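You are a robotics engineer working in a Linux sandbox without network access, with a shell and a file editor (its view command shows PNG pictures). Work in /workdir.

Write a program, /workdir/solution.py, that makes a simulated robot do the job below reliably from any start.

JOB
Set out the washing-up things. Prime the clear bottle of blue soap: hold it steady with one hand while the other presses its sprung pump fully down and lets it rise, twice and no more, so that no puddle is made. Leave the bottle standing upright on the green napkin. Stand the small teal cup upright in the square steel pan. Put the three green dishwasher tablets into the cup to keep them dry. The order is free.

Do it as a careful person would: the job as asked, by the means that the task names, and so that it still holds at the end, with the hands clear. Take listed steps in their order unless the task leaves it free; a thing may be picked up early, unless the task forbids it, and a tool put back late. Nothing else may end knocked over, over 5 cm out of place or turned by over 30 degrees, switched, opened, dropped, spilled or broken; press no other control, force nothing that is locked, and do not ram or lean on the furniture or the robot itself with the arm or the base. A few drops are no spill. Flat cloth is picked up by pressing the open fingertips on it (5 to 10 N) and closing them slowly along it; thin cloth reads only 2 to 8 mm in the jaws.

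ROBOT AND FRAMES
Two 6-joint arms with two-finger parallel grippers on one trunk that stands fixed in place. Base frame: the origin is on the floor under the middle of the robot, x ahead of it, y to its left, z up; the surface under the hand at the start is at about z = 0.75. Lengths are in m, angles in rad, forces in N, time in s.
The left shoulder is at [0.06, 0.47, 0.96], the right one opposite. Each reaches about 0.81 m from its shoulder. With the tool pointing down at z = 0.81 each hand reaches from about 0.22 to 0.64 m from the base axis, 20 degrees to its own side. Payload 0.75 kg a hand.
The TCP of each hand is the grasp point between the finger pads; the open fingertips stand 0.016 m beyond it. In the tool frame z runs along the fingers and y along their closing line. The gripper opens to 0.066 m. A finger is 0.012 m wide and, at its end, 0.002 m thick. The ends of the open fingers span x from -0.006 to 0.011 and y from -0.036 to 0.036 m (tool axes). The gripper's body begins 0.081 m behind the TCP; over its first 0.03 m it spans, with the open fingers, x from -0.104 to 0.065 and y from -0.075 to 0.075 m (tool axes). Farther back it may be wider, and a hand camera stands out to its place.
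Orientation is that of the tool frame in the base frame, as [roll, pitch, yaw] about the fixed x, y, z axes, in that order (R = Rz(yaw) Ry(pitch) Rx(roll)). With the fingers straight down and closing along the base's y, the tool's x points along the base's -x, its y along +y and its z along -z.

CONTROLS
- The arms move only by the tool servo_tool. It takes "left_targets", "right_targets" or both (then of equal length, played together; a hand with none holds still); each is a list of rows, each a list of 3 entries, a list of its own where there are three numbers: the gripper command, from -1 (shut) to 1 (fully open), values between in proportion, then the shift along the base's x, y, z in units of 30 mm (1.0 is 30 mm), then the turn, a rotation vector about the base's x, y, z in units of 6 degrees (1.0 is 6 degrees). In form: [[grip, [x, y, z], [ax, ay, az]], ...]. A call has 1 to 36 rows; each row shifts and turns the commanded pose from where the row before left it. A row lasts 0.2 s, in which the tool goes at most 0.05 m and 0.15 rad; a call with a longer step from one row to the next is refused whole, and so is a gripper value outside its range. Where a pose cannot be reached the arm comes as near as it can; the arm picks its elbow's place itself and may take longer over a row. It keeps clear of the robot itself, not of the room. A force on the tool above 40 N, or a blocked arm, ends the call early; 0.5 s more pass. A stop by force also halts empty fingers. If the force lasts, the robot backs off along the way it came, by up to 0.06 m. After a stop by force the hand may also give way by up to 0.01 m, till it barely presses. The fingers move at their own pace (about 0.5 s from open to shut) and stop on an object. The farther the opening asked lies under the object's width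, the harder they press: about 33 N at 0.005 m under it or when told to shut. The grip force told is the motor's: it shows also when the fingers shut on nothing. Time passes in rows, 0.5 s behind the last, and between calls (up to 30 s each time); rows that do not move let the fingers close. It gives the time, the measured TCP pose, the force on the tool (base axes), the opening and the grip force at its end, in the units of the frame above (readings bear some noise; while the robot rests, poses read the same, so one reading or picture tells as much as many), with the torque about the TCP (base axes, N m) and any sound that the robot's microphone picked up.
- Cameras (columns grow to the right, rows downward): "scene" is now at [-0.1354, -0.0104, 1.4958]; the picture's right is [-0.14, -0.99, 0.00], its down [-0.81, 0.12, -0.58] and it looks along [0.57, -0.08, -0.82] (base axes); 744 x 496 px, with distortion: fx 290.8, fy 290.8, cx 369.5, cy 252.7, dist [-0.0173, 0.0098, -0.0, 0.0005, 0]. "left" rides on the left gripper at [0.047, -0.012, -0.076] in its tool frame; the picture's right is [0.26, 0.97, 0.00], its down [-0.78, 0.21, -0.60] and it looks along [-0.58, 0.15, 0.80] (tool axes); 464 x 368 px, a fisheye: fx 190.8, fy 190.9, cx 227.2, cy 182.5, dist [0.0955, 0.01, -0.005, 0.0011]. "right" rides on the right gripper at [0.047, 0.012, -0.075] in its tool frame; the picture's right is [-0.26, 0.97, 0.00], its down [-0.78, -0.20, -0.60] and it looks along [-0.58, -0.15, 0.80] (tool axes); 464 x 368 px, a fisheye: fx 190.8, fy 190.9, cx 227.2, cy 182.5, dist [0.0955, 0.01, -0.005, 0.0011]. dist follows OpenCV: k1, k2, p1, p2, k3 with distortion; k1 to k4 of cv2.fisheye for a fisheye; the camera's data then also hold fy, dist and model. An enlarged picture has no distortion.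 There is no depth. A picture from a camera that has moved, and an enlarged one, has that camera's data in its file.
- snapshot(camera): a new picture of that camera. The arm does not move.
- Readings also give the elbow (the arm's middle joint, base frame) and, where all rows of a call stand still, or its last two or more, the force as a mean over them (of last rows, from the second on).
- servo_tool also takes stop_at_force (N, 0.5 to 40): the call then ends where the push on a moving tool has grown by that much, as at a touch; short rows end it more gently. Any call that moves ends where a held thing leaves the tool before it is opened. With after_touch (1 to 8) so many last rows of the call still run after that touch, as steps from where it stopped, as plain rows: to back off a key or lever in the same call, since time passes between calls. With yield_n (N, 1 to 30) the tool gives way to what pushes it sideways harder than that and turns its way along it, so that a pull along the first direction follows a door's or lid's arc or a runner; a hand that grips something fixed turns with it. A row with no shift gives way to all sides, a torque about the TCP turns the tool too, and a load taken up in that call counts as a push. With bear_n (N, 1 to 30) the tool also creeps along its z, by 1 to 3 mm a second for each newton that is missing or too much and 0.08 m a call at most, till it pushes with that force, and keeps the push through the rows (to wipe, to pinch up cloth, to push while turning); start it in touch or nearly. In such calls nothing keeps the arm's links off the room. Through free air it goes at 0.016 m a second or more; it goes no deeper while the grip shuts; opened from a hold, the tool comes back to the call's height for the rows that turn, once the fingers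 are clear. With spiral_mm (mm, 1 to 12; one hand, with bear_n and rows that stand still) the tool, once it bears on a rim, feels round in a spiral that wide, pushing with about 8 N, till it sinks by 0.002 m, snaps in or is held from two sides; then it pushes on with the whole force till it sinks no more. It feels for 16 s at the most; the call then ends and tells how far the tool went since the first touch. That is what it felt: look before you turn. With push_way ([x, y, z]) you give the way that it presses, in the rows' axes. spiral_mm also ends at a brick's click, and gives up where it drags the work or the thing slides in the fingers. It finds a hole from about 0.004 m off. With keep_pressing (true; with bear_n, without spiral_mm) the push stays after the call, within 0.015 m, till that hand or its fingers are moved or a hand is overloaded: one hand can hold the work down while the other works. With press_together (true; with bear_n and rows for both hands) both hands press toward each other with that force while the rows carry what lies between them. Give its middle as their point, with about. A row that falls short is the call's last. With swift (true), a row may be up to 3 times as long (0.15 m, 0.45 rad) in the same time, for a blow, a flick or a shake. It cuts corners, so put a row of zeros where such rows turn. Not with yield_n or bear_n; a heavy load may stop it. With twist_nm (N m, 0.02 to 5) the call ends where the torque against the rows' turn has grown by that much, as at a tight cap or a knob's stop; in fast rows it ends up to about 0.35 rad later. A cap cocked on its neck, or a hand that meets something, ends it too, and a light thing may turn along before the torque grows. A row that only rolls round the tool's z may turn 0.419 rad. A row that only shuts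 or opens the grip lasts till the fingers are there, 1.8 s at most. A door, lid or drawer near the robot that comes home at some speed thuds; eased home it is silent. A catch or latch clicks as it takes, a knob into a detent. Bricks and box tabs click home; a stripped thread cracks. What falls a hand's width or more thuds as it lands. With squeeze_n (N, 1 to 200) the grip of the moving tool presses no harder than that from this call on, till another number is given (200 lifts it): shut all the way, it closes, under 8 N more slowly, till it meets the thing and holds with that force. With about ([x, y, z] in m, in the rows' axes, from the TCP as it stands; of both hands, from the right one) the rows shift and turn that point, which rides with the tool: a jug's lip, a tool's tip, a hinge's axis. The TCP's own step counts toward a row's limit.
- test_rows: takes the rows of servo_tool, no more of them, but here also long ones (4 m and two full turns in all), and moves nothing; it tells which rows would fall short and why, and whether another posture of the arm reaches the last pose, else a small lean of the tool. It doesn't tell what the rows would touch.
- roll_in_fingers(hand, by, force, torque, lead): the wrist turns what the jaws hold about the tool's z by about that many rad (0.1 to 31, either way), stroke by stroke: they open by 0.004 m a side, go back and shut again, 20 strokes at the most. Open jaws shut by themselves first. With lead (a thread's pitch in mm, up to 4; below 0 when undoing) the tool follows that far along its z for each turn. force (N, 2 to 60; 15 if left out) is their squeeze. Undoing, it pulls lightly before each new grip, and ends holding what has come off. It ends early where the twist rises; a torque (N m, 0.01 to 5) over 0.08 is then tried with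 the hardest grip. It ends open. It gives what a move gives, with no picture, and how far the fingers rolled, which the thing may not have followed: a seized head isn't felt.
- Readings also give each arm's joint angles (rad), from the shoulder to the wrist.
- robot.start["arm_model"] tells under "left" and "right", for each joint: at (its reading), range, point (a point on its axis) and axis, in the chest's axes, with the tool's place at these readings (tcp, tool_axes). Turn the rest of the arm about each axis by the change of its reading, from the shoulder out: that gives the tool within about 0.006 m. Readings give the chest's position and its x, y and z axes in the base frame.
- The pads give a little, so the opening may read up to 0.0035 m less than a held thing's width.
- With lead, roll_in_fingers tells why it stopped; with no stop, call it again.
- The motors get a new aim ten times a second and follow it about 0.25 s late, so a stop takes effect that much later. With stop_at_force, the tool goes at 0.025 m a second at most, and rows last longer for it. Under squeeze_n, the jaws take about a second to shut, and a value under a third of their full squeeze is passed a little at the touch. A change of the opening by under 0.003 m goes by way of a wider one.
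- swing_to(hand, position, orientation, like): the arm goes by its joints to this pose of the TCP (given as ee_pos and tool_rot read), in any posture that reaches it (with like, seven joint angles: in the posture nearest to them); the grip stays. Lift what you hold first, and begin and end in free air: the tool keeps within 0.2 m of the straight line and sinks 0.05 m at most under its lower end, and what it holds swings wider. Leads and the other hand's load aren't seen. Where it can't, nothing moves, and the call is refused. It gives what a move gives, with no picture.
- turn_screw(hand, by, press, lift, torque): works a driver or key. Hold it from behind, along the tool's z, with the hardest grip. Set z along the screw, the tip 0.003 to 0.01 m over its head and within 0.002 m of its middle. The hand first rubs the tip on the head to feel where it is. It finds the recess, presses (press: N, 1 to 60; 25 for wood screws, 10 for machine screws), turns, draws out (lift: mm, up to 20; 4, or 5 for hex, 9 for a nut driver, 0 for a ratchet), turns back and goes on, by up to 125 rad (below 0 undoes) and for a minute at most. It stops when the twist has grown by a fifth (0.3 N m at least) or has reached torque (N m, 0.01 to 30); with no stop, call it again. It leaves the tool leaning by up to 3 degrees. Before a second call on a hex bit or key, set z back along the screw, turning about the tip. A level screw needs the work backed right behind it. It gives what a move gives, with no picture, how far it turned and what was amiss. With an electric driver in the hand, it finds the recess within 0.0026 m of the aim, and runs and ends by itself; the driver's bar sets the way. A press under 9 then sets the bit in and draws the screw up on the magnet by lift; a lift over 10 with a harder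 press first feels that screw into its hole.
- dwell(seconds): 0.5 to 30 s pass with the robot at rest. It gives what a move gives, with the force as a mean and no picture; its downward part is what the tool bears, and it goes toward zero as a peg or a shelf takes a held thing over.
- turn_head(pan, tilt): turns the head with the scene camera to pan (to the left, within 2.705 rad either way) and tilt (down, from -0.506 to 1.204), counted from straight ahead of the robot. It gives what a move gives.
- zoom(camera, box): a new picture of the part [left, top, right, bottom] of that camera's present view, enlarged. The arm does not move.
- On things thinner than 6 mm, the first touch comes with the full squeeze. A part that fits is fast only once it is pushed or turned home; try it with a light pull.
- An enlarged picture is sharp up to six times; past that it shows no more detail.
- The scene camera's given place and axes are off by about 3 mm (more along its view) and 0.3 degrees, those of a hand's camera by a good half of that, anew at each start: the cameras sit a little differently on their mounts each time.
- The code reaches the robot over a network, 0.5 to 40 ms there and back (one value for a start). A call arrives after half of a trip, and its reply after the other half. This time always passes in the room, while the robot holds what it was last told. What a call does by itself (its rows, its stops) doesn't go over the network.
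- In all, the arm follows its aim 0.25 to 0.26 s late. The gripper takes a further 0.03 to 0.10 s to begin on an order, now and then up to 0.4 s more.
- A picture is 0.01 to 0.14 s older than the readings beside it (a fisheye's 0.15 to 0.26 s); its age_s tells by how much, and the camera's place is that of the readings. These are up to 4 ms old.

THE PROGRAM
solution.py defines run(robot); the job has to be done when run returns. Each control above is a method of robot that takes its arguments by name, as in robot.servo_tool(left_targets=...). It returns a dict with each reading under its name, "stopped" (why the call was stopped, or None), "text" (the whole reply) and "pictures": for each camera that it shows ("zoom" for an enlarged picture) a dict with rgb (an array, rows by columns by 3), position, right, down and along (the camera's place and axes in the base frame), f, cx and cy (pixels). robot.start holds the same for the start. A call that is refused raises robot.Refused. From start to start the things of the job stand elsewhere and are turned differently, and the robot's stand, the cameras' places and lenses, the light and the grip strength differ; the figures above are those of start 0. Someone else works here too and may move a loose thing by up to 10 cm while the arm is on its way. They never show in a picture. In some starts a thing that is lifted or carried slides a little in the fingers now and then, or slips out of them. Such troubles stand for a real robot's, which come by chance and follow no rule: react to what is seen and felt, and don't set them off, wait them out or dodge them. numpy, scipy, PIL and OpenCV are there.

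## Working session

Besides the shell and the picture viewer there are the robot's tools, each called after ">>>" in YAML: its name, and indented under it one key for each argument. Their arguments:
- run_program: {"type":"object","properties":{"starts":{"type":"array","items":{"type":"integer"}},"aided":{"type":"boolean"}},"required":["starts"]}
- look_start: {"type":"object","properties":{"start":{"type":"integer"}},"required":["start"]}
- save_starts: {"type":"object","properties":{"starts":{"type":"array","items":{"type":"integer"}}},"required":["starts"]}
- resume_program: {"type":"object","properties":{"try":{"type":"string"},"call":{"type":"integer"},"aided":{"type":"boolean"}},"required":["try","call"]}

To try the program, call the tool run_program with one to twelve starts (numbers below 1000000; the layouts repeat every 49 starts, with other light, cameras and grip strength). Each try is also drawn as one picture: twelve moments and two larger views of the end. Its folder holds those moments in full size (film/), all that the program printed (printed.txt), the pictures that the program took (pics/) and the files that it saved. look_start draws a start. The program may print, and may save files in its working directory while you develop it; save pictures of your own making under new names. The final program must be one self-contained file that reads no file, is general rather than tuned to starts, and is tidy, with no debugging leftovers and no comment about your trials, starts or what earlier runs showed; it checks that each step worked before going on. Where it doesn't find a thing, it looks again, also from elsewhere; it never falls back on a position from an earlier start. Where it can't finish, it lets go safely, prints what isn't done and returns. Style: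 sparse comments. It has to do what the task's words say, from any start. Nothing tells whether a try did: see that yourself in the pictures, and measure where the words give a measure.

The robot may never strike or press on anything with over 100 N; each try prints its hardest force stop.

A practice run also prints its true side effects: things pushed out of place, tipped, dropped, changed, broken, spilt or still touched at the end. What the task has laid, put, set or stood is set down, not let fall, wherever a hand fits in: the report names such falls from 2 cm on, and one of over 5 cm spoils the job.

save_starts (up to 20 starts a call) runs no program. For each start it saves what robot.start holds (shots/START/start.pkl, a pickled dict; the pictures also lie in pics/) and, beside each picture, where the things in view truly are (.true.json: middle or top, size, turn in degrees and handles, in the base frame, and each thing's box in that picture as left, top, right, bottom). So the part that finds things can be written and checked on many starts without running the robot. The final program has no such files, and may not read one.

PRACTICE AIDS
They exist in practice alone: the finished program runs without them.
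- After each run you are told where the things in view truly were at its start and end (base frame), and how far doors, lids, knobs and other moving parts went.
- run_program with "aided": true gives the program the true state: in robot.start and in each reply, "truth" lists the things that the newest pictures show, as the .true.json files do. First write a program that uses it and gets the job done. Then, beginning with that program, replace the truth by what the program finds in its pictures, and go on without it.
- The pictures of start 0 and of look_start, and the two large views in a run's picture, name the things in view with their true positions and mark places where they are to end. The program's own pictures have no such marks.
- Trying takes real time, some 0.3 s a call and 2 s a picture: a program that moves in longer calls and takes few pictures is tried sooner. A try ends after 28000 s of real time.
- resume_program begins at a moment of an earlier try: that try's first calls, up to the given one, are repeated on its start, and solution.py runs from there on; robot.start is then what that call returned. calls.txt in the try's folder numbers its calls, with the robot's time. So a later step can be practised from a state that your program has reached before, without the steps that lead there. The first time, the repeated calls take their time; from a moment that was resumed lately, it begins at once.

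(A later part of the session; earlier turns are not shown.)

```bash
cd /workdir; cat src/a_core.py
```

```text
"""Prime the soap bottle, stand it on the napkin, put the tablets in the cup and the cup in the pan."""
from collections import namedtuple
from copy import copy
from functools import lru_cache, partial
from itertools import islice, product

import cv2
import numpy as np
from scipy.ndimage import gaussian_filter1d, map_coordinates
from scipy.spatial import cKDTree
from scipy.spatial.transform import Rotation

TABLE = 0.75
UP = np.array([0.0, 0.0, 1.0])
DEG = np.pi / 180


class Trouble(Exception):
    """A step did not work out; the caller looks again and retries."""


def norm(v):
    return float(np.linalg.norm(v))


def wrap(angle, period=2 * np.pi):
    return (angle + period / 2) % period - period / 2


def level(azimuth):
    return np.array([np.cos(azimuth), np.sin(azimuth), 0.0])


def bearing(v):
    return float(np.arctan2(v[1], v[0]))


def at_height(p, z):
    return np.array([p[0], p[1], z])


def turn(vector):
    return Rotation.from_rotvec(vector).as_matrix()


def turn_of(R):
    return Rotation.from_matrix(R).as_rotvec()


def about(axis, angle):
    c, s = np.cos(angle), np.sin(angle)
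    i, j = (axis + 1) % 3, (axis + 2) % 3
    R = np.eye(3)
    R[i, i], R[i, j], R[j, i], R[j, j] = c, -s, s, c
    return R


# ---------------------------------------------------------------- arms

SHOULDER = {"left": np.array([0.06, 0.47, 0.96]), "right": np.array([0.06, -0.47, 0.96])}
MIRROR = {"left": -1, "right": 1}
UPPER_ARM, FOREARM, HAND, ELBOW_BEND = 0.3059, 0.3, 0.1998, 0.1974
JOINT_LOW = np.array([-3.05, -1.81, 0.04, -3.05, -1.83, -3.05])
JOINT_HIGH = np.array([3.05, 1.22, 3.10, 3.05, 2.19, 3.05])
FRICTION_LAG = np.array([0.0035, 0.019, 0.010, 0.006, 0.006, 0.006])
LEVEL_TOOL = np.array([[0.0, 0.0, 1.0], [0.0, 1.0, 0.0], [-1.0, 0.0, 0.0]])
OPEN = 0.066
TIP = np.array([0.004, 0.0, 0.0155])


def tool(azimuth, pitch, roll=0.0):
    """Fingers along the azimuth, pitched down from level; with roll pi the camera is on top."""
    return about(2, azimuth) @ about(1, pitch) @ LEVEL_TOOL @ about(2, roll)


def forward(side, q):
    s = MIRROR[side]
    upper, fore = q[1] + ELBOW_BEND, q[1] + q[2]
    waist = about(2, s * q[0])
    wrist = waist @ [UPPER_ARM * np.sin(upper) + FOREARM * np.sin(fore), 0,
                     UPPER_ARM * np.cos(upper) + FOREARM * np.cos(fore)]
    R = waist @ about(1, fore - np.pi / 2) @ about(0, s * q[3]) @ about(1, q[4]) @ about(0, s * q[5]) @ LEVEL_TOOL
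    return SHOULDER[side] + wrist + HAND * R[:, 2], R


def stretch(side, p, R):
    return norm(p - HAND * R[:, 2] - SHOULDER[side])


def inverse(side, p, R, bend):
    """Joint angles for a tool pose, with the wrist bent down (+1) or up (-1)."""
    s = MIRROR[side]
    w = p - HAND * R[:, 2] - SHOULDER[side]
    span = min(norm(w), UPPER_ARM + FOREARM - 1e-4)
    slope = np.arctan2(np.hypot(w[0], w[1]), w[2])
    upper = slope - np.arccos((UPPER_ARM ** 2 + span ** 2 - FOREARM ** 2) / (2 * UPPER_ARM * span))
    fore = slope + np.arccos((FOREARM ** 2 + span ** 2 - UPPER_ARM ** 2) / (2 * FOREARM * span))
    M = (about(2, bearing(w)) @ about(1, fore - np.pi / 2)).T @ R @ LEVEL_TOOL.T
    return np.array([s * bearing(w), upper - ELBOW_BEND, fore - upper + ELBOW_BEND,
                     s * np.arctan2(bend * M[1, 0], -bend * M[2, 0]), bend * np.arccos(np.clip(M[0, 0], -1, 1)),
                     s * np.arctan2(bend * M[0, 1], bend * M[0, 2])])


def finger(width, sign, *sections):
    """Points round a finger at some distances from its tip, in tool axes."""
    return np.array([[x, sign * (width / 2 + y), TIP[2] - d] for d in sections
                     for x in np.linspace(-0.0006 - 0.36 * d, 0.0089 + 0.205 * d, 3)
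                     for y in (0.09 * d, 0.0025 + 0.4 * d)])


class Arm:
    def __init__(self, rig, side):
        self.rig, self.side = rig, side
        self.lag = np.zeros(6)
        self.opening = OPEN
        self.mount = np.zeros(3)
        self.load = None

    def read(self, name):
        return np.array(self.rig.now[f"{self.side}_{name}"], float)

    @property
    def p(self):
        return self.read("ee_pos")

    @property
    def R(self):
        return Rotation.from_euler("xyz", self.read("tool_rot")).as_matrix()

    @property
    def q(self):
        return np.delete(self.read("joint angles"), 2)

    @property
    def bend(self):
        return 1 if self.q[4] > 0 else -1

    @property
    def width(self):
        return float(self.read("grip_width"))

    def send(self, rows, **options):
        """Play rows, and keep track of where each joint stands within its friction play."""
        before = self.q
        p, R = forward(self.side, before + self.lag)
        for _, shift, spin in rows:
            p, R = p + 0.03 * np.array(shift), turn(6 * DEG * np.array(spin)) @ R
        stopped = self.rig.call("servo_tool", **{self.side + "_targets": rows}, **options)["stopped"]
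        play = wrap(inverse(self.side, p, R, self.bend) - self.q)
        self.lag = np.zeros(6) if stopped else np.clip(play, -FRICTION_LAG, FRICTION_LAG)
        return stopped

    def row(self, shift=(0, 0, 0), spin=(0, 0, 0)):
        grip = float(np.clip(2 * self.opening / OPEN - 1, -1, 1))
        return [grip, [float(v) / 0.03 for v in shift], [float(v) / (6 * DEG) for v in spin]]

    def move(self, p, R=None, step=0.024, **options):
        """Go in a straight line, slowly when stretched out, leading each joint by its friction lag."""
        p0, R0 = self.p, self.R
        spin = np.zeros(3) if R is None else turn_of(R @ R0.T)
        count = int(np.ceil(max(norm(p - p0) / step, norm(spin) / 0.1, 1)))
        q, lag = inverse(self.side, p0, R0, self.bend), self.lag
        aim = forward(self.side, q + lag)
        rows = []
        for t in np.arange(1, count + 1) / count:
            q, before = inverse(self.side, p0 + t * (p - p0), turn(t * spin) @ R0, self.bend), q
            change = wrap(q - before)
            lag, old_lag = np.where(np.abs(change) > 0.002 / count, np.sign(change) * FRICTION_LAG, lag), lag
            aim, last = forward(self.side, q + lag), aim
            shift, twist = aim[0] - last[0], turn_of(aim[1] @ last[1].T)
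            haste = np.abs(change + lag - old_lag)[1:3].max() / (0.01 + 2 * max(0, 0.56 - stretch(self.side, *last)))
            parts = int(np.ceil(max(norm(shift) / 0.045, norm(twist) / 0.14, haste, 1)))
            rows += [self.row(shift / parts, twist / parts)] * parts
        for i in range(0, len(rows), 36):
            stopped = self.send(rows[i:i + 36], **options)
            if stopped:
                return stopped
        self.lag = lag
        return None

    def go(self, p, R=None, step=0.024, within=None):
        """A move through free air, repeated until the reading is close enough."""
        R = self.R if R is None else R
        for _ in range(3):
            stopped = self.move(p, R, step)
            if stopped:
                raise Trouble(f"the {self.side} arm was stopped: {stopped}")
            if within is None or norm(self.p - p) < within:
                return

    def swing(self, goal):
        """Go by the joints to these angles, in short stretches so that the way is known."""
        start = self.q
        count = int(np.abs(goal - start).max() / 1.2) + 1
        for t in np.arange(1, count + 1) / count:
            q = start + t * (goal - start)
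            p, R = forward(self.side, q)
            reply = self.rig.call("swing_to", hand=self.side, position=p.tolist(), like=np.insert(q, 2, 0).tolist(),
                                  orientation=Rotation.from_matrix(R).as_euler("xyz").tolist())
            if reply["stopped"]:
                raise Trouble(f"the {self.side} arm was stopped: {reply['stopped']}")
        self.lag = np.sign(goal - start) * FRICTION_LAG

    def press(self, force, seconds=2.0, **options):
        """Creep straight down until the tool bears with this force."""
        return self.send([self.row()] * round(seconds / 0.2), bear_n=force, push_way=[0, 0, -1], **options)

    def rise(self, height):
        """Lift by at least this much, also when the command lies below the tool after a push."""
        goal = self.p[2] + height
        for _ in range(12):
            missing = goal - self.p[2]
            if missing < 0.002:
                return
            self.send([self.row(UP * (missing + 0.006) / 3)] * 3)
        raise Trouble(f"the {self.side} arm does not rise")

    def jaws(self, opening, **options):
        self.opening = opening
        self.send([self.row()], **options)
        return self.width

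    def look(self, target, radius):
        """An enlarged picture of a ball round the target, with the fingers masked out."""
        view = self.rig.zoom(self.side, self.camera(), target, radius)
        view.position = view.position - self.R @ self.mount
        for sign in (-1, 1):
            view.hide(finger(self.width, sign, 0, 0.06) @ self.R.T + self.p)
        if self.load is not None:
            view.hide(self.load @ self.R.T + self.p)
        return view

    def camera(self):
        start = self.rig.start
        view = View(start["pictures"][self.side])
        R = self.R @ Rotation.from_euler("xyz", start[self.side + "_tool_rot"]).as_matrix().T
        view.position = self.p + R @ (view.position - start[self.side + "_ee_pos"])
        view.axes = R @ view.axes
        return view

    def find_mount(self):
        """The camera sits a little off its given place; the fingertips in its picture show how far."""
        view = self.rig.zoom(self.side, self.camera(), self.p + self.R @ TIP, 0.055)

        def shape(x):
            return [Part((finger(self.width, sign, *span) + x) @ self.R.T + self.p, feature, hiders)
                    for span, feature, pair in (((0, 0.045), "black", ([2], [3])), ((0.044, 0.05), None, ([], [])))
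                    for sign, hiders in zip((1, -1), pair)]

        x, quality = fit(view, shape, np.zeros(3), [0.002] * 3, (14, 8, 4, 2))
        if quality > 0.5 and norm(x) < 0.007:
            self.mount = x


class Rig:
    def __init__(self, robot):
        self.robot = robot
        self.start = robot.start
        self.now = dict(robot.start)
        self.scene = View(robot.start["pictures"]["scene"])
        self.left, self.right = Arm(self, "left"), Arm(self, "right")

    def call(self, name, **arguments):
        try:
            reply = getattr(self.robot, name)(**arguments)
        except self.robot.Refused as refusal:
            raise Trouble(f"{name} was refused: {refusal}") from None
        self.now.update(reply)
        return reply

    def zoom(self, name, camera, target, radius):
        ball = np.vstack([np.eye(3), -np.eye(3)]) @ camera.axes.T * radius + target
        return self.enlarge(name, camera, ball[[0, 1, 3, 4]])

    def enlarge(self, name, camera, points):
        uv = camera.project(points)
        low = np.clip(uv.min(0), 0, camera.size - 40)
        high = np.clip(uv.max(0), low + 30, camera.size - 1)
        return View(self.call("zoom", camera=name, box=[int(v) for v in (*low, *high)])["pictures"]["zoom"])


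# ---------------------------------------------------------------- pictures

Part = namedtuple("Part", "points feature hiders", defaults=(None, ()))


class View:
    def __init__(self, picture):
        self.rgb = np.asarray(picture["rgb"], np.float32)
        self.size = np.array(self.rgb.shape[1::-1])
        self.position = np.array(picture["position"], float)
        u, _, v = np.linalg.svd(np.column_stack([picture[k] for k in ("right", "down", "along")]))
        self.axes = u @ v
        self.f = np.array([picture["f"], picture.get("fy", picture["f"])])
        self.centre = np.array([picture["cx"], picture["cy"]])
        self.model, self.dist = picture.get("model"), picture.get("dist")
        self.hidden = np.zeros(self.rgb.shape[:2], bool)
        self.features = {}

    def project(self, points):
        x, y, z = ((np.atleast_2d(points) - self.position) @ self.axes).T
        if self.model == "fisheye":
            r = np.hypot(x, y) + 1e-12
            angle = np.arctan2(r, z)
            scale = angle * np.polyval([*self.dist[::-1], 1], angle ** 2) / r
        else:
            scale = 1 / np.maximum(z, 0.005)
            if self.model:
                scale = scale * np.polyval([self.dist[1], self.dist[0], 1], (x * x + y * y) * scale ** 2)
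        return np.column_stack([x * scale, y * scale]) * self.f + self.centre

    def on_plane(self, uv, z):
        """Where pixels of an enlarged picture meet the level plane at z."""
        uv = np.atleast_2d(uv)
        rays = np.column_stack([(uv - self.centre) / self.f, np.ones(len(uv))]) @ self.axes.T
        return self.position + rays * ((z - self.position[2]) / rays[:, 2:])

    def pixels(self, length, at):
        return length * self.f[0] / max((at - self.position) @ self.axes[:, 2], 0.02)

    def covered(self, points, border=4):
        """The pixels within the points' outline, and a border round it."""
        hull = cv2.convexHull(np.round(self.project(points)).astype(np.int32))
        mask = cv2.fillConvexPoly(np.zeros(self.hidden.shape, np.uint8), hull, 1)
        return cv2.polylines(mask, [hull], True, 1, 2 * border + 1) > 0

    def hide(self, points):
        self.hidden |= self.covered(points)

    def shows(self, uv):
        x, y = np.clip(np.round(uv).astype(int), 0, self.size - 1).T
        return (uv > 3).all(1) & (uv < self.size - 4).all(1) & ~self.hidden[y, x]

    def feature(self, name):
        if name not in self.features:
            self.features[name] = cv2.GaussianBlur(colour(self.rgb, name), (0, 0), 0.8)
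        return self.features[name]


def colour(rgb, name):
    """How much each pixel looks like the named surface."""
    r, g, b = np.moveaxis(rgb, -1, 0)
    total = r + g + b + 30
    if name == "white":
        return 0.5 * np.log(np.minimum(np.minimum(r, g), b) + 40)
    if name == "black":
        return -0.5 * np.log(np.maximum(np.maximum(r, g), b) + 40)
    if name == "blue":
        return 2 * (b - np.maximum(r, g)) / total
    if name == "teal":
        return np.minimum((g + b - 2 * r) / total, 0.25)
    if name == "green":
        return 2 * (2 * g - r - b) / total
    if name == "green or white":
        return 0.3 * np.log(g + 40) + 2 * np.minimum((g - r) / total, 0.04)
    raise ValueError(name)


def sample(image, uv):
    return map_coordinates(image, [uv[..., 1], uv[..., 0]], order=1, mode="nearest")


def outline(view, parts, index, gap):
    """Evenly spaced visible points on a convex part's outline: corner pairs, shares, pixels and normals."""
    uv = view.project(parts[index].points)
    a = cv2.convexHull(uv.astype(np.float32), returnPoints=False).ravel()
    b = np.roll(a, -1)
    side = uv[b] - uv[a]
    length = np.hypot(*side.T) + 1e-9
    end = np.cumsum(length)
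    along = np.arange(gap / 2, end[-1], max(gap, end[-1] / 400))
    k = np.searchsorted(end, along)
    share = (1 - (end[k] - along) / length[k])[:, None]
    pixel = uv[a[k]] + share * side[k]
    normal = side[k][:, ::-1] * [1, -1] / length[k, None]
    normal *= np.sign(np.sum((pixel - uv[a].mean(0)) * normal))
    keep = view.shows(pixel)
    for hider in parts[index].hiders:
        hull = cv2.convexHull(view.project(parts[hider].points).astype(np.float32))
        keep &= np.array([cv2.pointPolygonTest(hull, tuple(map(float, p)), True) < -3 for p in pixel], bool)
    return a[k][keep], b[k][keep], share[keep], pixel[keep], normal[keep]


def edges(image, pixel, normal, reach):
    """How far along each normal the image steps down most, and whether it clearly does."""
    offset = np.arange(-reach - 1.5, reach + 1.6, 0.5)
    line = pixel[:, None] + offset[:, None] * normal[:, None]
    aside = (normal[:, ::-1] * [1.5, -1.5])[:, None]
    profile = (sample(image, line) + sample(image, line + aside) + sample(image, line - aside)) / 3
    drop, offset = profile[:, :-4] - profile[:, 4:], offset[2:-2]
    peak = (drop[:, 1:-1] >= drop[:, :-2]) & (drop[:, 1:-1] > drop[:, 2:])
    score = np.where(peak, drop[:, 1:-1], 0) * np.exp(-0.5 * (offset[1:-1] / reach) ** 2)
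    rows, k = np.arange(len(pixel)), score.argmax(1) + 1
    before, here, after = drop[rows, k - 1], drop[rows, k], drop[rows, k + 1]
    distance = offset[k] + 0.25 * (before - after) / np.minimum(before - 2 * here + after, -1e-9)
    return distance, (score.max(1) > 0) & (here > 0.03)


def fit(view, shape, x0, sigma, reaches=(10, 6, 3, 2), gap=4):
    """Fit the outlines of shape(x) to the picture. Gives x and the share of the outline that was found."""
    x0, sigma = np.array(x0, float), np.array(sigma, float)
    x = x0.copy()
    for reach in reaches:
        parts, found, total = shape(x), [], 0
        for i, part in enumerate(parts):
            if part.feature:
                a, b, share, pixel, normal = outline(view, parts, i, gap)
                total += len(a)
                if len(a):
                    distance, ok = edges(view.feature(part.feature), pixel, normal, reach)
                    found.append((i, a[ok], b[ok], share[ok], normal[ok], (pixel + distance[:, None] * normal)[ok]))
        if sum(len(f[1]) for f in found) < 8:
            return x, 0.0

        def misfit(y):
            now = shape(y)
            return np.concatenate([
                np.sum((view.project(now[i].points[a] * (1 - share) + now[i].points[b] * share) - edge) * normal, 1)
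                for i, a, b, share, normal, edge in found])

        for _ in range(4):
            r = misfit(x)
            J = np.column_stack([(misfit(x + 0.01 * e) - r) / 0.01 for e in np.diag(sigma)])
            weight = 1 / (1 + (r / max(0.7, reach / 4)) ** 2) / 9
            H = J.T @ (J * weight[:, None]) + np.eye(len(x))
            x = x - sigma * np.linalg.solve(H, J.T @ (weight * r) + (x - x0) / sigma)
    return x, float(np.sum(np.abs(misfit(x)) < 1.5) / total)


def search(view, parts, reach, depths=(1,)):
    """The shift of the parts, up to reach across the view, that lays their outlines best on the picture."""
    middle = parts[0].points.mean(0)
    span = int(min(view.pixels(reach, middle), 150)) // 2 * 2 + 2
    shifts = np.arange(-span, span + 1, 2)
    nearness = 1 - 0.15 * (shifts[:, None] ** 2 + shifts ** 2) / span ** 2
    slopes = {name: [np.pad(g * ~view.hidden, span) for g in np.gradient(cv2.GaussianBlur(view.feature(name), (0, 0), 2))]
              for name in {part.feature for part in parts} - {None}}
    best = (-1, np.zeros(3))
    for depth in depths:
        away = (middle - view.position) * (depth - 1)
        moved = [part._replace(points=part.points + away) for part in parts]
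        score, count = np.zeros(nearness.shape), 10
        for i, part in enumerate(moved):
            if part.feature:
                pixel, normal = outline(view, moved, i, 6)[3:]
                for (x, y), (nx, ny) in zip(np.round(pixel).astype(int), normal):
                    gy, gx = (g[y:y + 2 * span + 1:2, x:x + 2 * span + 1:2] for g in slopes[part.feature])
                    score += np.clip(-(gx * nx + gy * ny) - 0.5 * np.abs(gx * ny - gy * nx), 0, 0.02)
                count += len(pixel)
        score *= nearness / count
        if score.max() > best[0]:
            row, column = np.unravel_index(score.argmax(), score.shape)
            across = view.axes[:, :2] @ shifts[[column, row]] / view.pixels(1, middle + away)
            best = (score.max(), away + across)
    return best[1]


def locate(view, shape, x0, sigma, reach, depths=(0.9, 0.95, 1, 1.05, 1.1)):
    x = np.array(x0, float)
    x[:3] += search(view, shape(x), reach, depths)
    return fit(view, shape, x, sigma)


# ---------------------------------------------------------------- the things
# A pose is [x, y, z, lean about x, lean about y, yaw] of the collar's middle, the cup's rim or a tablet's top.

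COLLAR_Z, BOTTLE_RADIUS, BOTTLE_TOP, PUMP_TOP, STROKE, SPOUT = 0.144, 0.039, 0.013, 0.05, 0.013, 0.062
CUP_HEIGHT, CUP_RADIUS = 0.075, 0.0317
TABLET = np.array([0.036, 0.026, 0.016])
TABLET_SIZES = (TABLET, TABLET[[0, 2, 1]], TABLET[[1, 2, 0]])  # flat, on edge, on end
PAN_HALF, PAN_HEIGHT, NAPKIN_HALF = 0.105, 0.045, 0.15


def ring(radius, z):
    angle = np.arange(40) * np.pi / 20
    return np.column_stack([radius * np.cos(angle), radius * np.sin(angle), np.full(40, z)])


def drum(radius, low, high):
    return np.vstack([ring(radius, low), ring(radius, high)])


def rounded(a, b, radius, z):
    angle = ((np.arange(4)[:, None] + np.linspace(0, 1, 5)) * np.pi / 2).ravel()
    corner = np.repeat([[1, 1], [-1, 1], [-1, -1], [1, -1]], 5, 0) * [a - radius, b - radius]
    return np.column_stack([corner + radius * np.column_stack([np.cos(angle), np.sin(angle)]), np.full(20, z)])


def frame(x):
    return turn([x[3], x[4], 0]) @ about(2, x[5])


def placed(parts, x):
    R = frame(x)
    return [part._replace(points=part.points @ R.T + x[:3]) for part in parts]


def pose(p, yaw=0.0):
    return np.array([*p, 0, 0, yaw], float)


NOZZLE = np.vstack([ring(0.0055, 0.02), ring(0.0045, 0.061)])[:, [2, 0, 1]] + [0, 0, 0.038]
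BOTTLE_PARTS = [Part(drum(0.031, -0.008, 0.009), "white", [1, 4, 6]),
                Part(drum(0.021, 0.031, 0.0475), "white", [0, 2, 4, 6]),
                Part(drum(0.0186, 0.0478, 0.0488), "black"),
                Part(drum(0.0367, -0.1405, -0.0805), "blue", [0, 1, 6]),
                Part(drum(0.011, 0.009, 0.031)),
                Part(ring(0.031, 0.009), "white", [1, 4, 6]),
                Part(NOZZLE)]
CUP_PARTS = [Part(np.vstack([ring(CUP_RADIUS - 0.001, 0), ring(CUP_RADIUS, -0.002),
                             ring(0.0278, -0.072), ring(0.026, -CUP_HEIGHT)]), "teal")]
TABLET_PARTS = [Part(np.vstack([rounded(0.0165, 0.0114, 0.0015, 0), rounded(0.018, 0.0129, 0.003, -0.002),
                                rounded(0.018, 0.0129, 0.003, -0.004)]), "green")]


def bottle_shape(x):
    """A seventh number is how far the pump is down."""
    down = x[6] * UP if len(x) > 6 else 0
    return placed([part._replace(points=part.points - down) if i in (1, 2, 6) else part
                   for i, part in enumerate(BOTTLE_PARTS)], x)


def cup_shape(x):
    return placed(CUP_PARTS, x)


def tablet_shape(x):
    return placed(TABLET_PARTS, x)


def tablet_size(tablet):
    return min(TABLET_SIZES, key=lambda size: abs(TABLE + size[2] - tablet[2]))


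def box_shape(size, feature, x):
    """A tablet's whole outline, for one that does not show a clear green top."""
    a, b, height = size - 0.001
    return placed([Part(np.vstack([rounded(a / 2, b / 2, 0.003, -0.0005 - z) for z in (0, height)]), feature)], x)


def pan_shape(x):
    return placed([Part(rounded(PAN_HALF, PAN_HALF, 0.02, 0), "white")], x)


def napkin_shape(x):
    return placed([Part(rounded(NAPKIN_HALF, NAPKIN_HALF, 0.001, 0), "green")], x)
```

```bash
cd /workdir; cat src/b_plan.py
```

```text
# ---------------------------------------------------------------- planning

def block(low, high):
    axes = [np.linspace(a, b, int((b - a) / 0.02) + 2) for a, b in zip(low, high)]
    return np.stack(np.meshgrid(*axes), -1).reshape(-1, 3)


# Near full stretch the joints' friction reads as a large force, the more so under a load.
REACH, LOADED_REACH, EASY_REACH = 0.592, 0.575, 0.555
NAPKIN_GAP = 0.002
THINGS = ("bottle", "cup", "pan", "napkin")
HAND_BODY = np.vstack([block([-0.022, -0.075, -0.111], [0.022, 0.075, -0.081]),
                       block([-0.104, -0.025, -0.111], [-0.03, 0.025, -0.081]),
                       block([-0.125, -0.035, -0.2], [0.035, 0.035, -0.125]),
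                       block([0.03, -0.027, -0.095], [0.065, 0.027, -0.06])])


@lru_cache(maxsize=None)
def fingers(width):
    return np.vstack([finger(width, sign, *np.arange(0, 0.09, 0.007)) for sign in (1, -1)])


def hand(p, R, width=OPEN):
    return np.vstack([fingers(round(width, 3)), HAND_BODY]) @ R.T + p


def forearm(side, p, R):
    q = inverse(side, p, R, 1)
    back = -about(2, MIRROR[side] * q[0]) @ about(1, q[1] + q[2]) @ UP
    return p - HAND * R[:, 2] + np.outer(np.linspace(0, FOREARM, 11), back)


def posture(side, p, R, limit=REACH):
    """How hard a pose is to hold, and the easiest joint angles for it; None when out of reach."""
    reach, options = stretch(side, p, R), []
    for bend in (1, -1) if reach < limit else ():
        q = inverse(side, p, R, bend)
        margin = min(*(q - JOINT_LOW), *(JOINT_HIGH - q), abs(q[4]) - 0.25)
        if margin > 0.02:
            cramp = 3 * max(0, 0.5 - margin) + 30 * max(0, 0.12 - margin)
            options.append((max(0, reach - 0.53) / 0.02 + cramp + 0.05 * norm(q[3:]), q))
    return min(options, key=lambda option: option[0], default=None)


def outward(side, p):
    return bearing(p[:3] - SHOULDER[side])


def within_reach(side, p, R, limit=REACH):
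    while stretch(side, p, R) > limit and norm((p - SHOULDER[side])[:2]) > 0.3:
        p = p - 0.001 * level(outward(side, p))
    return p, R


def post_gap(points, centre, radius, top):
    return np.maximum(np.hypot(*(points[:, :2] - centre[:2]).T) - radius, points[:, 2] - top)


def nozzle_gap(points, bottle, down=0.0):
    x, y, z = ((points - bottle[:3]) @ about(2, bottle[5])).T
    return np.sqrt((x - np.clip(x, 0.02, 0.058)) ** 2 + y ** 2 + (z - np.clip(z, 0.038 - down, 0.038)) ** 2) - 0.0055


class Layout:
    """Poses of the things, None for one that is not in sight, and the attitudes of hands that have failed."""

    def __init__(self):
        self.bottle = self.cup = self.pan = self.napkin = None
        self.tablets, self.clutter, self.failures = [], [], []

    def clearance(self, points, skip=None):
        """The least distance from the points to the robot's own deck and to all things but one."""
        gaps = [np.maximum(points[:, 0] - 0.15, points[:, 2] - 0.835)]
        gaps += [post_gap(points, middle, radius, TABLE + 0.01) for middle, radius in self.clutter]
        if self.bottle is not None and self.bottle is not skip:
            gaps += [post_gap(points, self.bottle, BOTTLE_RADIUS, self.bottle[2] + BOTTLE_TOP),
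                     post_gap(points, self.bottle, 0.021, self.bottle[2] + PUMP_TOP), nozzle_gap(points, self.bottle)]
        if self.cup is not None and self.cup is not skip:
            gaps.append(post_gap(points, self.cup, CUP_RADIUS, self.cup[2]))
        if self.pan is not None:
            inside = np.abs((points - self.pan[:3]) @ about(2, self.pan[5]))[:, :2].max(1)
            gaps.append(np.maximum(np.abs(inside - PAN_HALF + 0.008) - 0.008, points[:, 2] - self.pan[2]))
        for tablet in self.tablets:
            if tablet is not skip:
                local = (points - tablet[:3]) @ about(2, tablet[5])
                gaps.append(np.maximum((np.abs(local[:, :2]) - tablet_size(tablet)[:2] / 2).max(1), local[:, 2]))
        return min(gap.min() for gap in gaps)

    def room(self, side, p, R, width, skip=None):
        """Clearance of a hand and its forearm; only the fingers may come near the table."""
        return min(self.clearance(hand(p, R, width), skip), self.clearance(forearm(side, p, R), skip) - 0.04,
                   (HAND_BODY @ R[2]).min() + p[2] - TABLE - 0.006)

    def passable(self, side, stops, width, skip):
        """Whether a hand can go straight from pose to pose, within its joints' ranges and clear of things."""
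        start = posture(side, *stops[0])
        if start is None:
            return False
        q = start[1]
        for (p0, R0), (p1, R1) in zip(stops, stops[1:]):
            spin = turn_of(R1 @ R0.T)
            count = int(max(norm(p1 - p0) / 0.025, norm(spin) / 0.15)) + 1
            for t in np.arange(1, count + 1) / count:
                p, R = p0 + t * (p1 - p0), turn(t * spin) @ R0
                q, before = inverse(side, p, R, np.sign(q[4])), q
                if (stretch(side, p, R) > 0.597 or np.abs(q - before).max() > 0.7 or abs(q[4]) < 0.2
                        or (q < JOINT_LOW).any() or (q > JOINT_HIGH).any() or self.room(side, p, R, width, skip) < 0.002):
                    return False
        return True

    def in_pan(self, p):
        return self.pan is not None and inset(self.pan, PAN_HALF, p) > 0

    def on_napkin(self, p):
        return inset(self.napkin, NAPKIN_HALF, p)

    def space(self, p, skip):
        """How far round a place on the table nothing stands or lies."""
        return self.clearance(at_height(p, TABLE)[None], skip)

    def ready_to_prime(self):
        """The soap will land on bare napkin, while the bottle is off the cloth, which would ruck up under a push."""
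        drip = self.bottle[:3] + SPOUT * level(self.bottle[5])
        return (min(self.on_napkin(drip), self.space(drip, self.bottle)) > 0.012
                and self.on_napkin(self.bottle) < 0.01 - BOTTLE_RADIUS)


def inset(square, half, p):
    return half - np.abs((p[:3] - square[:3]) @ about(2, square[5]))[:2].max()


def grid(middle, half, step):
    steps = np.arange(-half, half + 1e-6, step)
    return [np.array([middle[0] + x, middle[1] + y, middle[2]]) for x, y in product(steps, steps)]


def from_above(*heights):
    return tuple(height * UP for height in heights)


class Grip(namedtuple("Grip", "side R offset width way reach", defaults=[REACH])):
    """In a thing's own axes: a hand's attitude, the place of its fingertips and the stages of its way there."""

    def pose(self, thing, shift=0.0):
        axes = frame(thing)
        return thing[:3] + axes @ (self.offset + shift - self.R @ TIP), axes @ self.R

    def stage(self, thing, shift):
        limit = np.clip(stretch(self.side, *self.pose(thing)), 0.56, 0.596)
        return within_reach(self.side, *self.pose(thing, shift), limit)

    def cost(self, layout, thing, margin, skip=None):
        """Strain and tightness of this grip, infinite if it cannot be had."""
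        p, R = self.pose(thing)
        strain = posture(self.side, p, R, self.reach)
        room = layout.room(self.side, p, R, self.width, thing if skip is None else skip) if strain else -1
        if room < margin:
            return np.inf
        failures = sum(side == self.side and norm(R - tried) < 0.5 for side, tried in layout.failures)
        return strain[0] + 100 * max(0, 0.02 - room) + failures

    def approachable(self, layout, thing):
        stops = [self.pose(thing)] + [self.stage(thing, shift) for shift in self.way[::-1]]
        return layout.passable(self.side, stops, self.width, thing)

    def nozzle_gap(self, shifts, width, down=0.0):
        return min(nozzle_gap(hand(*self.pose(np.zeros(6), shift), width), np.zeros(6), down).min() for shift in shifts)


def ranked(options):
    """The options whose first entry, the cost, is finite, cheapest first."""
    return sorted((option for option in options if np.isfinite(option[0])), key=lambda option: option[0])


def workable(layout, thing, options):
    return ((cost, grip) for cost, grip in ranked(options) if grip.approachable(layout, thing))


def holding_grips(layout, side):
    """The bottle is wider than the jaws, so the open fingers steady it by bearing on both sides of its shoulder."""
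    bottle, options = layout.bottle, []
    for aside in range(-65, 66, 5):
        azimuth = outward(side, bottle) - bottle[5] + aside * DEG
        back = -level(azimuth)
        way = (0.07 * back + 0.05 * UP, 0.02 * back + 0.025 * UP, 0.004 * back + 0.009 * UP)
        grip = Grip(side, tool(azimuth, 27 * DEG, np.pi), (BOTTLE_TOP + 0.006) * UP + 0.008 * back, 0.06, way)
        gap = grip.nozzle_gap((0.006 * back, -0.008 * back, *way[1:]), grip.width, STROKE)
        if gap > 0.004:
            cost = grip.cost(layout, bottle, 0.012) + abs(abs(aside) - 25) * DEG + 300 * max(0, 0.012 - gap)
            options.append((cost, grip))
    return workable(layout, bottle, options)


def pushing_grips(layout, side):
    """The shut fingertips on the middle of the pump."""
    bottle, options = layout.bottle, []
    for aside, pitch in product(range(-45, 46, 15), (35, 45, 55, 65)):
        R = tool(outward(side, bottle) - bottle[5] + aside * DEG, pitch * DEG)
        grip = Grip(side, R, (PUMP_TOP + 0.008) * UP, 0.0, from_above(0.065, 0.032, 0.013))
        if grip.nozzle_gap([0.0], 0.0) > 0.004:
            options.append((grip.cost(layout, bottle, 0.012) + (abs(aside) + 2 * abs(pitch - 55)) * DEG, grip))
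    return workable(layout, bottle, options)


def plan_priming(layout):
    """The cost and the grips of the best pair of hands that keep apart."""
    bottle, pairs = layout.bottle, [(np.inf, None, None)]
    for holder, presser in (("right", "left"), ("left", "right")):
        holds = [(cost, hold, cKDTree(hand(*hold.pose(bottle), hold.width)))
                 for cost, hold in holding_grips(layout, holder)]
        for push_cost, push in pushing_grips(layout, presser) if holds else ():
            points = hand(*push.pose(bottle, -0.01 * UP), 0.0)
            for cost, hold, body in holds:
                apart = body.query(points[points[:, 2] > bottle[2] + 0.065])[0].min()
                if apart > 0.028:
                    pairs.append((cost + push_cost + 100 * max(0, 0.05 - apart), hold, push))
    return min(pairs, key=lambda pair: pair[0])


def bottle_grips(layout, side, reach):
    """The fingers take the pump's head from two sides, their tips so low that they cannot work the pump."""
    bottle, options = layout.bottle, []
    for azimuth, pitch in product(np.radians(range(0, 360, 10)), np.radians(range(30, 151, 10))):
        height = BOTTLE_TOP + 0.005 + 0.005 * abs(np.cos(pitch))
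        offset = height * UP + (0.033 - height) / np.tan(pitch) * level(azimuth)
        grip = Grip(side, tool(azimuth, pitch), offset, 0.06, from_above(0.085, 0.05, 0.025, 0.01), reach)
        cost = grip.cost(layout, bottle, 0.012) + 1.5 * abs(pitch - 80 * DEG)
        if np.isfinite(cost):
            p, R = grip.pose(bottle)
            gap = min(grip.nozzle_gap([0.0], 0.038), grip.nozzle_gap([0.0], 0.05),
                      grip.nozzle_gap(from_above(0, 0.012, 0.024), grip.width))
            if gap > 0.004 and layout.clearance(HAND_BODY @ R.T + p) > 0.01:
                options.append((cost + 300 * max(0, 0.012 - gap), grip))
    return workable(layout, bottle, options)


def tablet_grips(layout, tablet, sides, quarters):
    """Grips across a tablet's width (even quarters) or length, if need be a little askew."""
    options, size, tips = [], tablet_size(tablet), (-45, *range(-40, 41, 10), 45)
    for side, quarter, askew, tip, gap in product(sides, quarters, (0, 10, -10, 20, -20), tips, (0.018, 0.012)):
        R, depth = tool((90 * quarter + askew) * DEG, (90 + tip) * DEG), size[2] / 2 - 0.001
        width = size[1 - quarter % 2] + gap + 0.004 * bool(askew)
        grip = Grip(side, R, -depth * UP, width, from_above(*(depth + np.array([0.078, 0.038, 0.02, 0.006]))))
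        options.append((grip.cost(layout, tablet, 0.004) + 0.04 * abs(tip) + 0.15 * abs(askew) + (gap < 0.015), grip))
    return workable(layout, tablet, options)


def dropping_grips(layout, depth):
    """The left hand's fingertips, with a tablet between them, this deep in the cup."""
    way, options = from_above(*(depth + np.array([0.065, 0.04, 0.022, 0.004]))), []
    for angle, tip in product(range(0, 360, 20), (0, -10, -20)):
        grip = Grip("left", tool(angle * DEG, (90 + tip) * DEG), -depth * UP, TABLET[1], way)
        options.append((grip.cost(layout, layout.cup, 0.012) + 0.1 * abs(tip), grip))
    return workable(layout, layout.cup, options)


def cup_grips(layout):
    """One finger inside the cup and one outside."""
    options = []
    for angle, tip, inner in product(range(0, 360, 20), (0, 10, -10, 20, -20, 30), (1, -1)):
        offset = inner * (CUP_RADIUS - 0.002) * level((angle + 90) * DEG) - 0.014 * UP
        R = tool(angle * DEG, (90 + tip) * DEG)
        grip = Grip("left", R, offset, 0.02, from_above(0.08, 0.045, 0.022), LOADED_REACH)
        options.append((grip.cost(layout, layout.cup, 0.01) + 0.075 * abs(tip), grip))
    return workable(layout, layout.cup, options)


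def room_round(layout, p):
    """How far round a point, at its height, there is nothing but the bottle."""
    for radius in np.arange(0.03, 0.065, 0.002):
        if layout.clearance(ring(radius, 0) + p, layout.bottle) < 0.001:
            return radius
    return 0.065


def bottle_way(layout, goal):
    """The bottle's shortest low way to the goal: how high to lift it, and a place to pass."""
    start, goal = at_height(layout.bottle, TABLE), at_height(goal, TABLE)
    sideways = level(bearing(goal - start) + np.pi / 2)
    vias = [start + share * (goal - start) + aside * sideways
            for aside in (0, 0.03, -0.03, 0.06, -0.06, 0.1, -0.1) for share in (0.5, 0.25, 0.0, -0.15)]
    for lift in (0.025, 0.04):
        low = (lift - 0.02) * UP
        need = min(BOTTLE_RADIUS + 0.02, room_round(layout, start + low) - 0.002)
        for via in vias:
            if all(room_round(layout, p + low) > need for p in [*np.linspace(start, via, 12), *np.linspace(via, goal, 20)]):
                return lift, via
    return CUP_HEIGHT + 0.02, vias[0]


def priming_places(layout):
    """Poses for the bottle beside the napkin, in reach of both arms, with the nozzle over the cloth."""
    places, trial = [], copy(layout)
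    for quarter, along in product(range(4), np.arange(-0.125, 0.126, 0.025)):
        yaw = layout.napkin[5] + quarter * np.pi / 2
        p = layout.napkin[:3] - (NAPKIN_HALF + BOTTLE_RADIUS + NAPKIN_GAP) * level(yaw) + along * level(yaw + np.pi / 2)
        trial.bottle = pose(at_height(p, TABLE + COLLAR_Z), yaw)
        if norm((p - SHOULDER["left"])[:2]) < 0.78 and layout.space(p, layout.bottle) > BOTTLE_RADIUS + 0.015 \
                and layout.space(p + SPOUT * level(yaw), layout.bottle) > 0.025:
            places.append((0.5 * plan_priming(trial)[0] + 20 * max(0, abs(along) - 0.1), trial.bottle))
    return ranked(places)


def any_turn(places):
    return [(cost, pose(p, yaw)) for cost, p in places for yaw in np.radians(range(0, 360, 20))]


def napkin_places(layout):
    middle = at_height(layout.napkin, TABLE + COLLAR_Z)
    places = [(30 * norm(p - middle), p) for p in grid(middle, 0.06, 0.02)
              if layout.on_napkin(p) > 0.095 and layout.space(p, layout.bottle) > BOTTLE_RADIUS + 0.015]
    return any_turn(ranked(places)[:9])


def halfway_places(layout, thing, middle, radius):
    """Free places near a point, for handing a thing on or taking a new grip."""
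    places = [(20 * norm(p - middle), p) for p in grid(middle, 0.12, 0.03)
              if not layout.in_pan(p) and layout.space(p, thing) > radius]
    return any_turn(ranked(places)[:5])


def pan_places(layout):
    middle = at_height(layout.pan, TABLE + 0.004 + CUP_HEIGHT)
    return any_turn((25 * gap, middle - gap * level(outward("left", middle))) for gap in (0, 0.015, 0.03, 0.045))


Carry = namedtuple("Carry", "cost grip lift places")


def plan_carry(layout, thing, grips, goals, way):
    """The cheapest way to take the thing to one of the goals; way(goal) gives the lift and the places to pass."""
    options, ways = [], {}
    for (grip_cost, grip), (goal_cost, goal) in product(islice(grips, 120), goals):
        angle = wrap(goal[5] - thing[5])
        strain = posture(grip.side, *grip.pose(goal), grip.reach)
        if strain:
            options.append((grip_cost + goal_cost + strain[0] + 0.5 * abs(angle), grip, goal, angle))
    for cost, grip, goal, angle in ranked(options)[:300]:
        if np.isfinite(grip.cost(layout, goal, 0.006, thing)):
            if tuple(goal[:2]) not in ways:
                ways[tuple(goal[:2])] = way(goal)
            lift, via = ways[tuple(goal[:2])]
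            places = [thing, pose(at_height(via, goal[2]), thing[5] + angle / 2), goal]
            stops = [grip.pose(thing)] + [grip.stage(place, lift * UP) for place in places]
            if layout.passable(grip.side, stops, grip.width, thing):
                return Carry(cost, grip, lift, places)
    return None


def plan_bottle(layout, goals, reach=EASY_REACH):
    carries = (plan_carry(layout, layout.bottle, bottle_grips(layout, side, reach), goals, partial(bottle_way, layout))
               for side in ("right", "left"))
    return min(filter(None, carries), key=lambda carry: carry.cost, default=None)


def over_the_pan(thing, goal):
    return PAN_HEIGHT + 0.018, (thing[:3] + goal[:3]) / 2
```

```bash
cd /workdir; cat src/c_see.py
```

```text
# ---------------------------------------------------------------- finding the things

CELL = 0.002
CELLS = np.moveaxis(np.mgrid[0.17:0.8:CELL, -0.54:0.5:CELL, 0:1][..., 0], 0, -1)
WORK_AREA = np.array([[x, y, TABLE] for x in (0.19, 0.8) for y in (-0.47, 0.45)])
STANDING = [0.01, 0.01, 0.001, 1e-4, 1e-4, 0.1]
WOOD = np.array([1.25, 1, 0.88], np.float32)


def balance(view):
    """Take out the colour cast, going by the wood of the table."""
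    uv = view.project(CELLS[::8, ::8].reshape(-1, 3) + TABLE * UP)
    x, y = uv[view.shows(uv)].astype(int).T
    colours = view.rgb[y, x]
    redness = colours[:, 0] / (colours.sum(1) + 30)
    wood = np.median(colours[redness > np.median(redness)], 0)
    view.rgb *= WOOD * wood[1] / wood


def hsv(view):
    return cv2.split(cv2.cvtColor(cv2.GaussianBlur(view.rgb, (0, 0), 0.7), cv2.COLOR_RGB2HSV))


def tinted(view, low, high, least):
    hue, saturation, _ = hsv(view)
    return (hue > low) & (hue < high) & (saturation > least)


def top_view(view, mask, z):
    """A mask of the picture as seen from straight above, true for what lies at the height z."""
    uv = view.project(CELLS.reshape(-1, 3) + z * UP).reshape(len(CELLS), -1, 2)
    return cv2.remap(np.float32(mask & ~view.hidden), np.float32(uv), None, cv2.INTER_LINEAR)


def best_patch(view, mask, z, half_length, half_width, rim=1):
    """Score and pose of the rectangle at the height z, or of its rim, that the mask fills best and no farther."""
    plan, best = top_view(view, mask, z), (0, None)
    span = int(1.5 * half_length / CELL) + 8
    x, y = np.mgrid[-span:span + 1, -span:span + 1] * CELL
    for yaw in np.radians(range(0, 90 if half_length == half_width else 180, 4)):
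        c, s = np.cos(yaw), np.sin(yaw)
        beyond = np.maximum(np.abs(c * x + s * y) - half_length, np.abs(c * y - s * x) - half_width)
        inside, border = (beyond < 0) & (beyond > -rim), (beyond > 0.003) & (beyond < 0.012)
        score = cv2.filter2D(plan, -1, inside / inside.sum() - border / border.sum(), borderType=cv2.BORDER_CONSTANT)
        if score.max() > best[0]:
            best = (score.max(), pose(CELLS.reshape(-1, 3)[score.argmax()] + z * UP, yaw))
    return best


def settle(view, shape, x, reach):
    """Fit a thing that stands upright at a known height; None if too little of its outline shows."""
    shifted = view.project(x[:3] + search(view, shape(x), reach))
    x, quality = fit(view, shape, pose(view.on_plane(shifted, x[2])[0], x[5]), STANDING, (6, 4, 3, 2))
    return pose(x[:3], x[5]) if quality > 0.4 else None


def nozzle_yaw(view, bottle):
    white, yaws, scores = view.feature("white"), np.radians(range(360)), []
    for yaw in yaws:
        axis = bottle[:3] + np.outer(np.linspace(0.028, 0.056, 12), level(yaw)) + 0.038 * UP
        aside = np.cross(level(yaw), axis[0] - view.position)
        aside *= 0.0075 / norm(aside)
        middle, left, right = (sample(white, view.project(axis + k * aside)) for k in (0, 1, -1))
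        scores.append(np.sort(middle)[2] + np.clip(middle - left, -0.1, 0.1).mean() + np.clip(middle - right, -0.1, 0.1).mean())
    return yaws[gaussian_filter1d(scores, 2, mode="wrap").argmax()]


def find_bottle(view):
    score, x = best_patch(view, tinted(view, 215, 265, 0.25), TABLE + 0.035, 0.04, 0.04)
    bottle = settle(view, bottle_shape, pose(at_height(x, TABLE + COLLAR_Z)), 0.035) if score > 0.2 else None
    return None if bottle is None else pose(bottle[:3], nozzle_yaw(view, bottle))


def find_cup(view):
    score, x = best_patch(view, tinted(view, 155, 200, 0.4), TABLE + CUP_HEIGHT / 2, 0.035, 0.035)
    return settle(view, cup_shape, pose(at_height(x, TABLE + CUP_HEIGHT)), 0.025) if score > 0.3 else None


def find_pan(view):
    white = view.feature("white")
    shiny = white > cv2.GaussianBlur(white, (0, 0), 8) + 0.05
    score, x = best_patch(view, shiny, TABLE + PAN_HEIGHT, PAN_HALF, PAN_HALF, rim=0.007)
    return settle(view, pan_shape, x, 0.01) if score > 0.3 else None


def find_napkin(view):
    score, x = best_patch(view, tinted(view, 85, 160, 0.15), TABLE, NAPKIN_HALF, NAPKIN_HALF)
    return settle(view, napkin_shape, x, 0.01) if score > 0.5 else None


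def hide_thing(view, parts):
    for part in parts:
        view.hide(part.points)


def hide_tablet(view, tablet):
    view.hidden |= view.covered(box_shape(tablet_size(tablet), None, tablet)[0].points, 1)


def tablet_lie(view, layers, near):
    """Try a tablet's green and white layers in all the ways it can lie. Gives quality, green side up and pose."""
    uv, span, best = view.project(near)[0], int(view.pixels(0.028, near)), (-np.inf,)
    seen = np.dstack([cv2.getRectSubPix(np.float32(np.where(view.hidden, 0.5, layer)), (3 * span + 1,) * 2, uv)
                      for layer in layers])
    for size, sign, yaw in product(TABLET_SIZES, (1, -1), np.radians(range(0, 180, 10))):
        R, across, usual = about(2, yaw), np.eye(3)[size.argmin()], size is TABLET and sign == 1
        middle, drawn = at_height(near, TABLE + size[2] / 2), np.zeros((2 * span + 1, 2 * span + 1, 2), np.float32)
        offset = view.project(middle)[0] - span
        corners = np.array(list(product((-0.5, 0.5), repeat=3))) * size * (1 - across / 2)
        for side in sorted((sign, -sign), key=lambda side: side * (view.position - middle) @ R @ across):
            hull = cv2.convexHull(np.int32(16 * (view.project(middle + (corners + side * size * across / 4) @ R.T) - offset)))
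            cv2.fillConvexPoly(drawn, hull, (1, 0) if side == sign else (0, 1), shift=4)
        _, overlap, _, place = cv2.minMaxLoc(cv2.matchTemplate(seen, drawn, cv2.TM_CCORR))
        gain = 2 * overlap - drawn.sum()
        if gain * (1 + 0.15 * usual) > best[0]:
            top = at_height(view.on_plane(uv + place - span / 2, middle[2])[0], TABLE + size[2])
            best = (gain * (1 + 0.15 * usual), gain / drawn.sum(), usual, pose(top, yaw))
    return best[1:]


def find_tablets(view, layout, expected):
    """Tablets are green on top, lighter than the napkin, and white below; one that fell may lie on any side."""
    _, saturation, value = hsv(view)
    green = tinted(view, 85, 160, 0.08)
    napkin, pan = (view.covered(shape(x)[0].points) if x is not None else np.zeros_like(green)
                   for shape, x in ((napkin_shape, layout.napkin), (pan_shape, layout.pan)))
    cloth = np.median(value[napkin & green]) if (napkin & green).sum() > 500 else 100
    green &= ~napkin | (value > 1.13 * cloth)
    white = ~green & (saturation < 0.17) & (value > 0.7 * cloth)
    tablets = []
    for mask, most, doubtful in ((green & (value > 0.8 * cloth), 3, False), (green | white & ~pan, expected, True)):
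        for _ in range(5):
            score, tablet = best_patch(view, mask, TABLE + TABLET[2], *TABLET[:2] / 2)
            if score < 0.5 or len(tablets) >= most:
                break
            quality, usual, other = tablet_lie(view, (green, white), tablet[:3])
            if quality > 0.5 or not doubtful:
                tablets.append(other if doubtful or (quality > 0.5 and not usual) else tablet)
                hide_tablet(view, tablets[-1])
            mask &= ~view.covered(tablet_shape(tablet)[0].points, 1)
    return tablets


def find_clutter(view, napkin):
    """Middle and radius of whatever else lies on the napkin."""
    within = np.abs((CELLS + TABLE * UP - napkin[:3]) @ frame(napkin)).max(2) < NAPKIN_HALF - 0.008
    other = within & (top_view(view, ~tinted(view, 85, 160, 0.15), TABLE) > 0.8)
    count, labels = cv2.connectedComponents(cv2.dilate(np.uint8(other), np.ones((7, 7))))
    spots = [np.float32(CELLS[other & (labels == label), :2]) for label in range(1, count)]
    return [(at_height(middle, TABLE), radius + 0.01)
            for middle, radius in (cv2.minEnclosingCircle(spot) for spot in spots if len(spot) > 20)]


def read_layout(view, loose_tablets):
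    layout = Layout()
    balance(view)
    layout.bottle, layout.cup = find_bottle(view), find_cup(view)
    if layout.bottle is not None:
        hide_thing(view, bottle_shape(layout.bottle) + placed([Part(drum(BOTTLE_RADIUS, -COLLAR_Z, 0))], layout.bottle))
    if layout.cup is not None:
        hide_thing(view, cup_shape(layout.cup))
    layout.pan, layout.napkin = find_pan(view), find_napkin(view)
    layout.tablets = find_tablets(view, layout, loose_tablets)
    for tablet in layout.tablets:
        hide_thing(view, box_shape(tablet_size(tablet), None, tablet))
    if layout.napkin is not None:
        layout.clutter = find_clutter(view, layout.napkin)
    return layout


def complete(layout, other):
    """Add what only a hand's camera has seen, shifted as the nearest thing that both layouts share."""
    shared = [(getattr(layout, name), getattr(other, name)) for name in THINGS]
    shared = [(known, seen) for known, seen in shared if known is not None and seen is not None]

    def shifted(x):
        known, seen = min(shared, key=lambda pair: norm(pair[1][:2] - x[:2]), default=(x, x))
        return x + pose(at_height(known - seen, 0))

    for name in THINGS:
        if getattr(layout, name) is None and getattr(other, name) is not None:
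            setattr(layout, name, shifted(getattr(other, name)))
    for tablet in map(shifted, other.tablets):
        if all(norm(tablet[:2] - known[:2]) > 0.04 for known in layout.tablets):
            layout.tablets.append(tablet)
```

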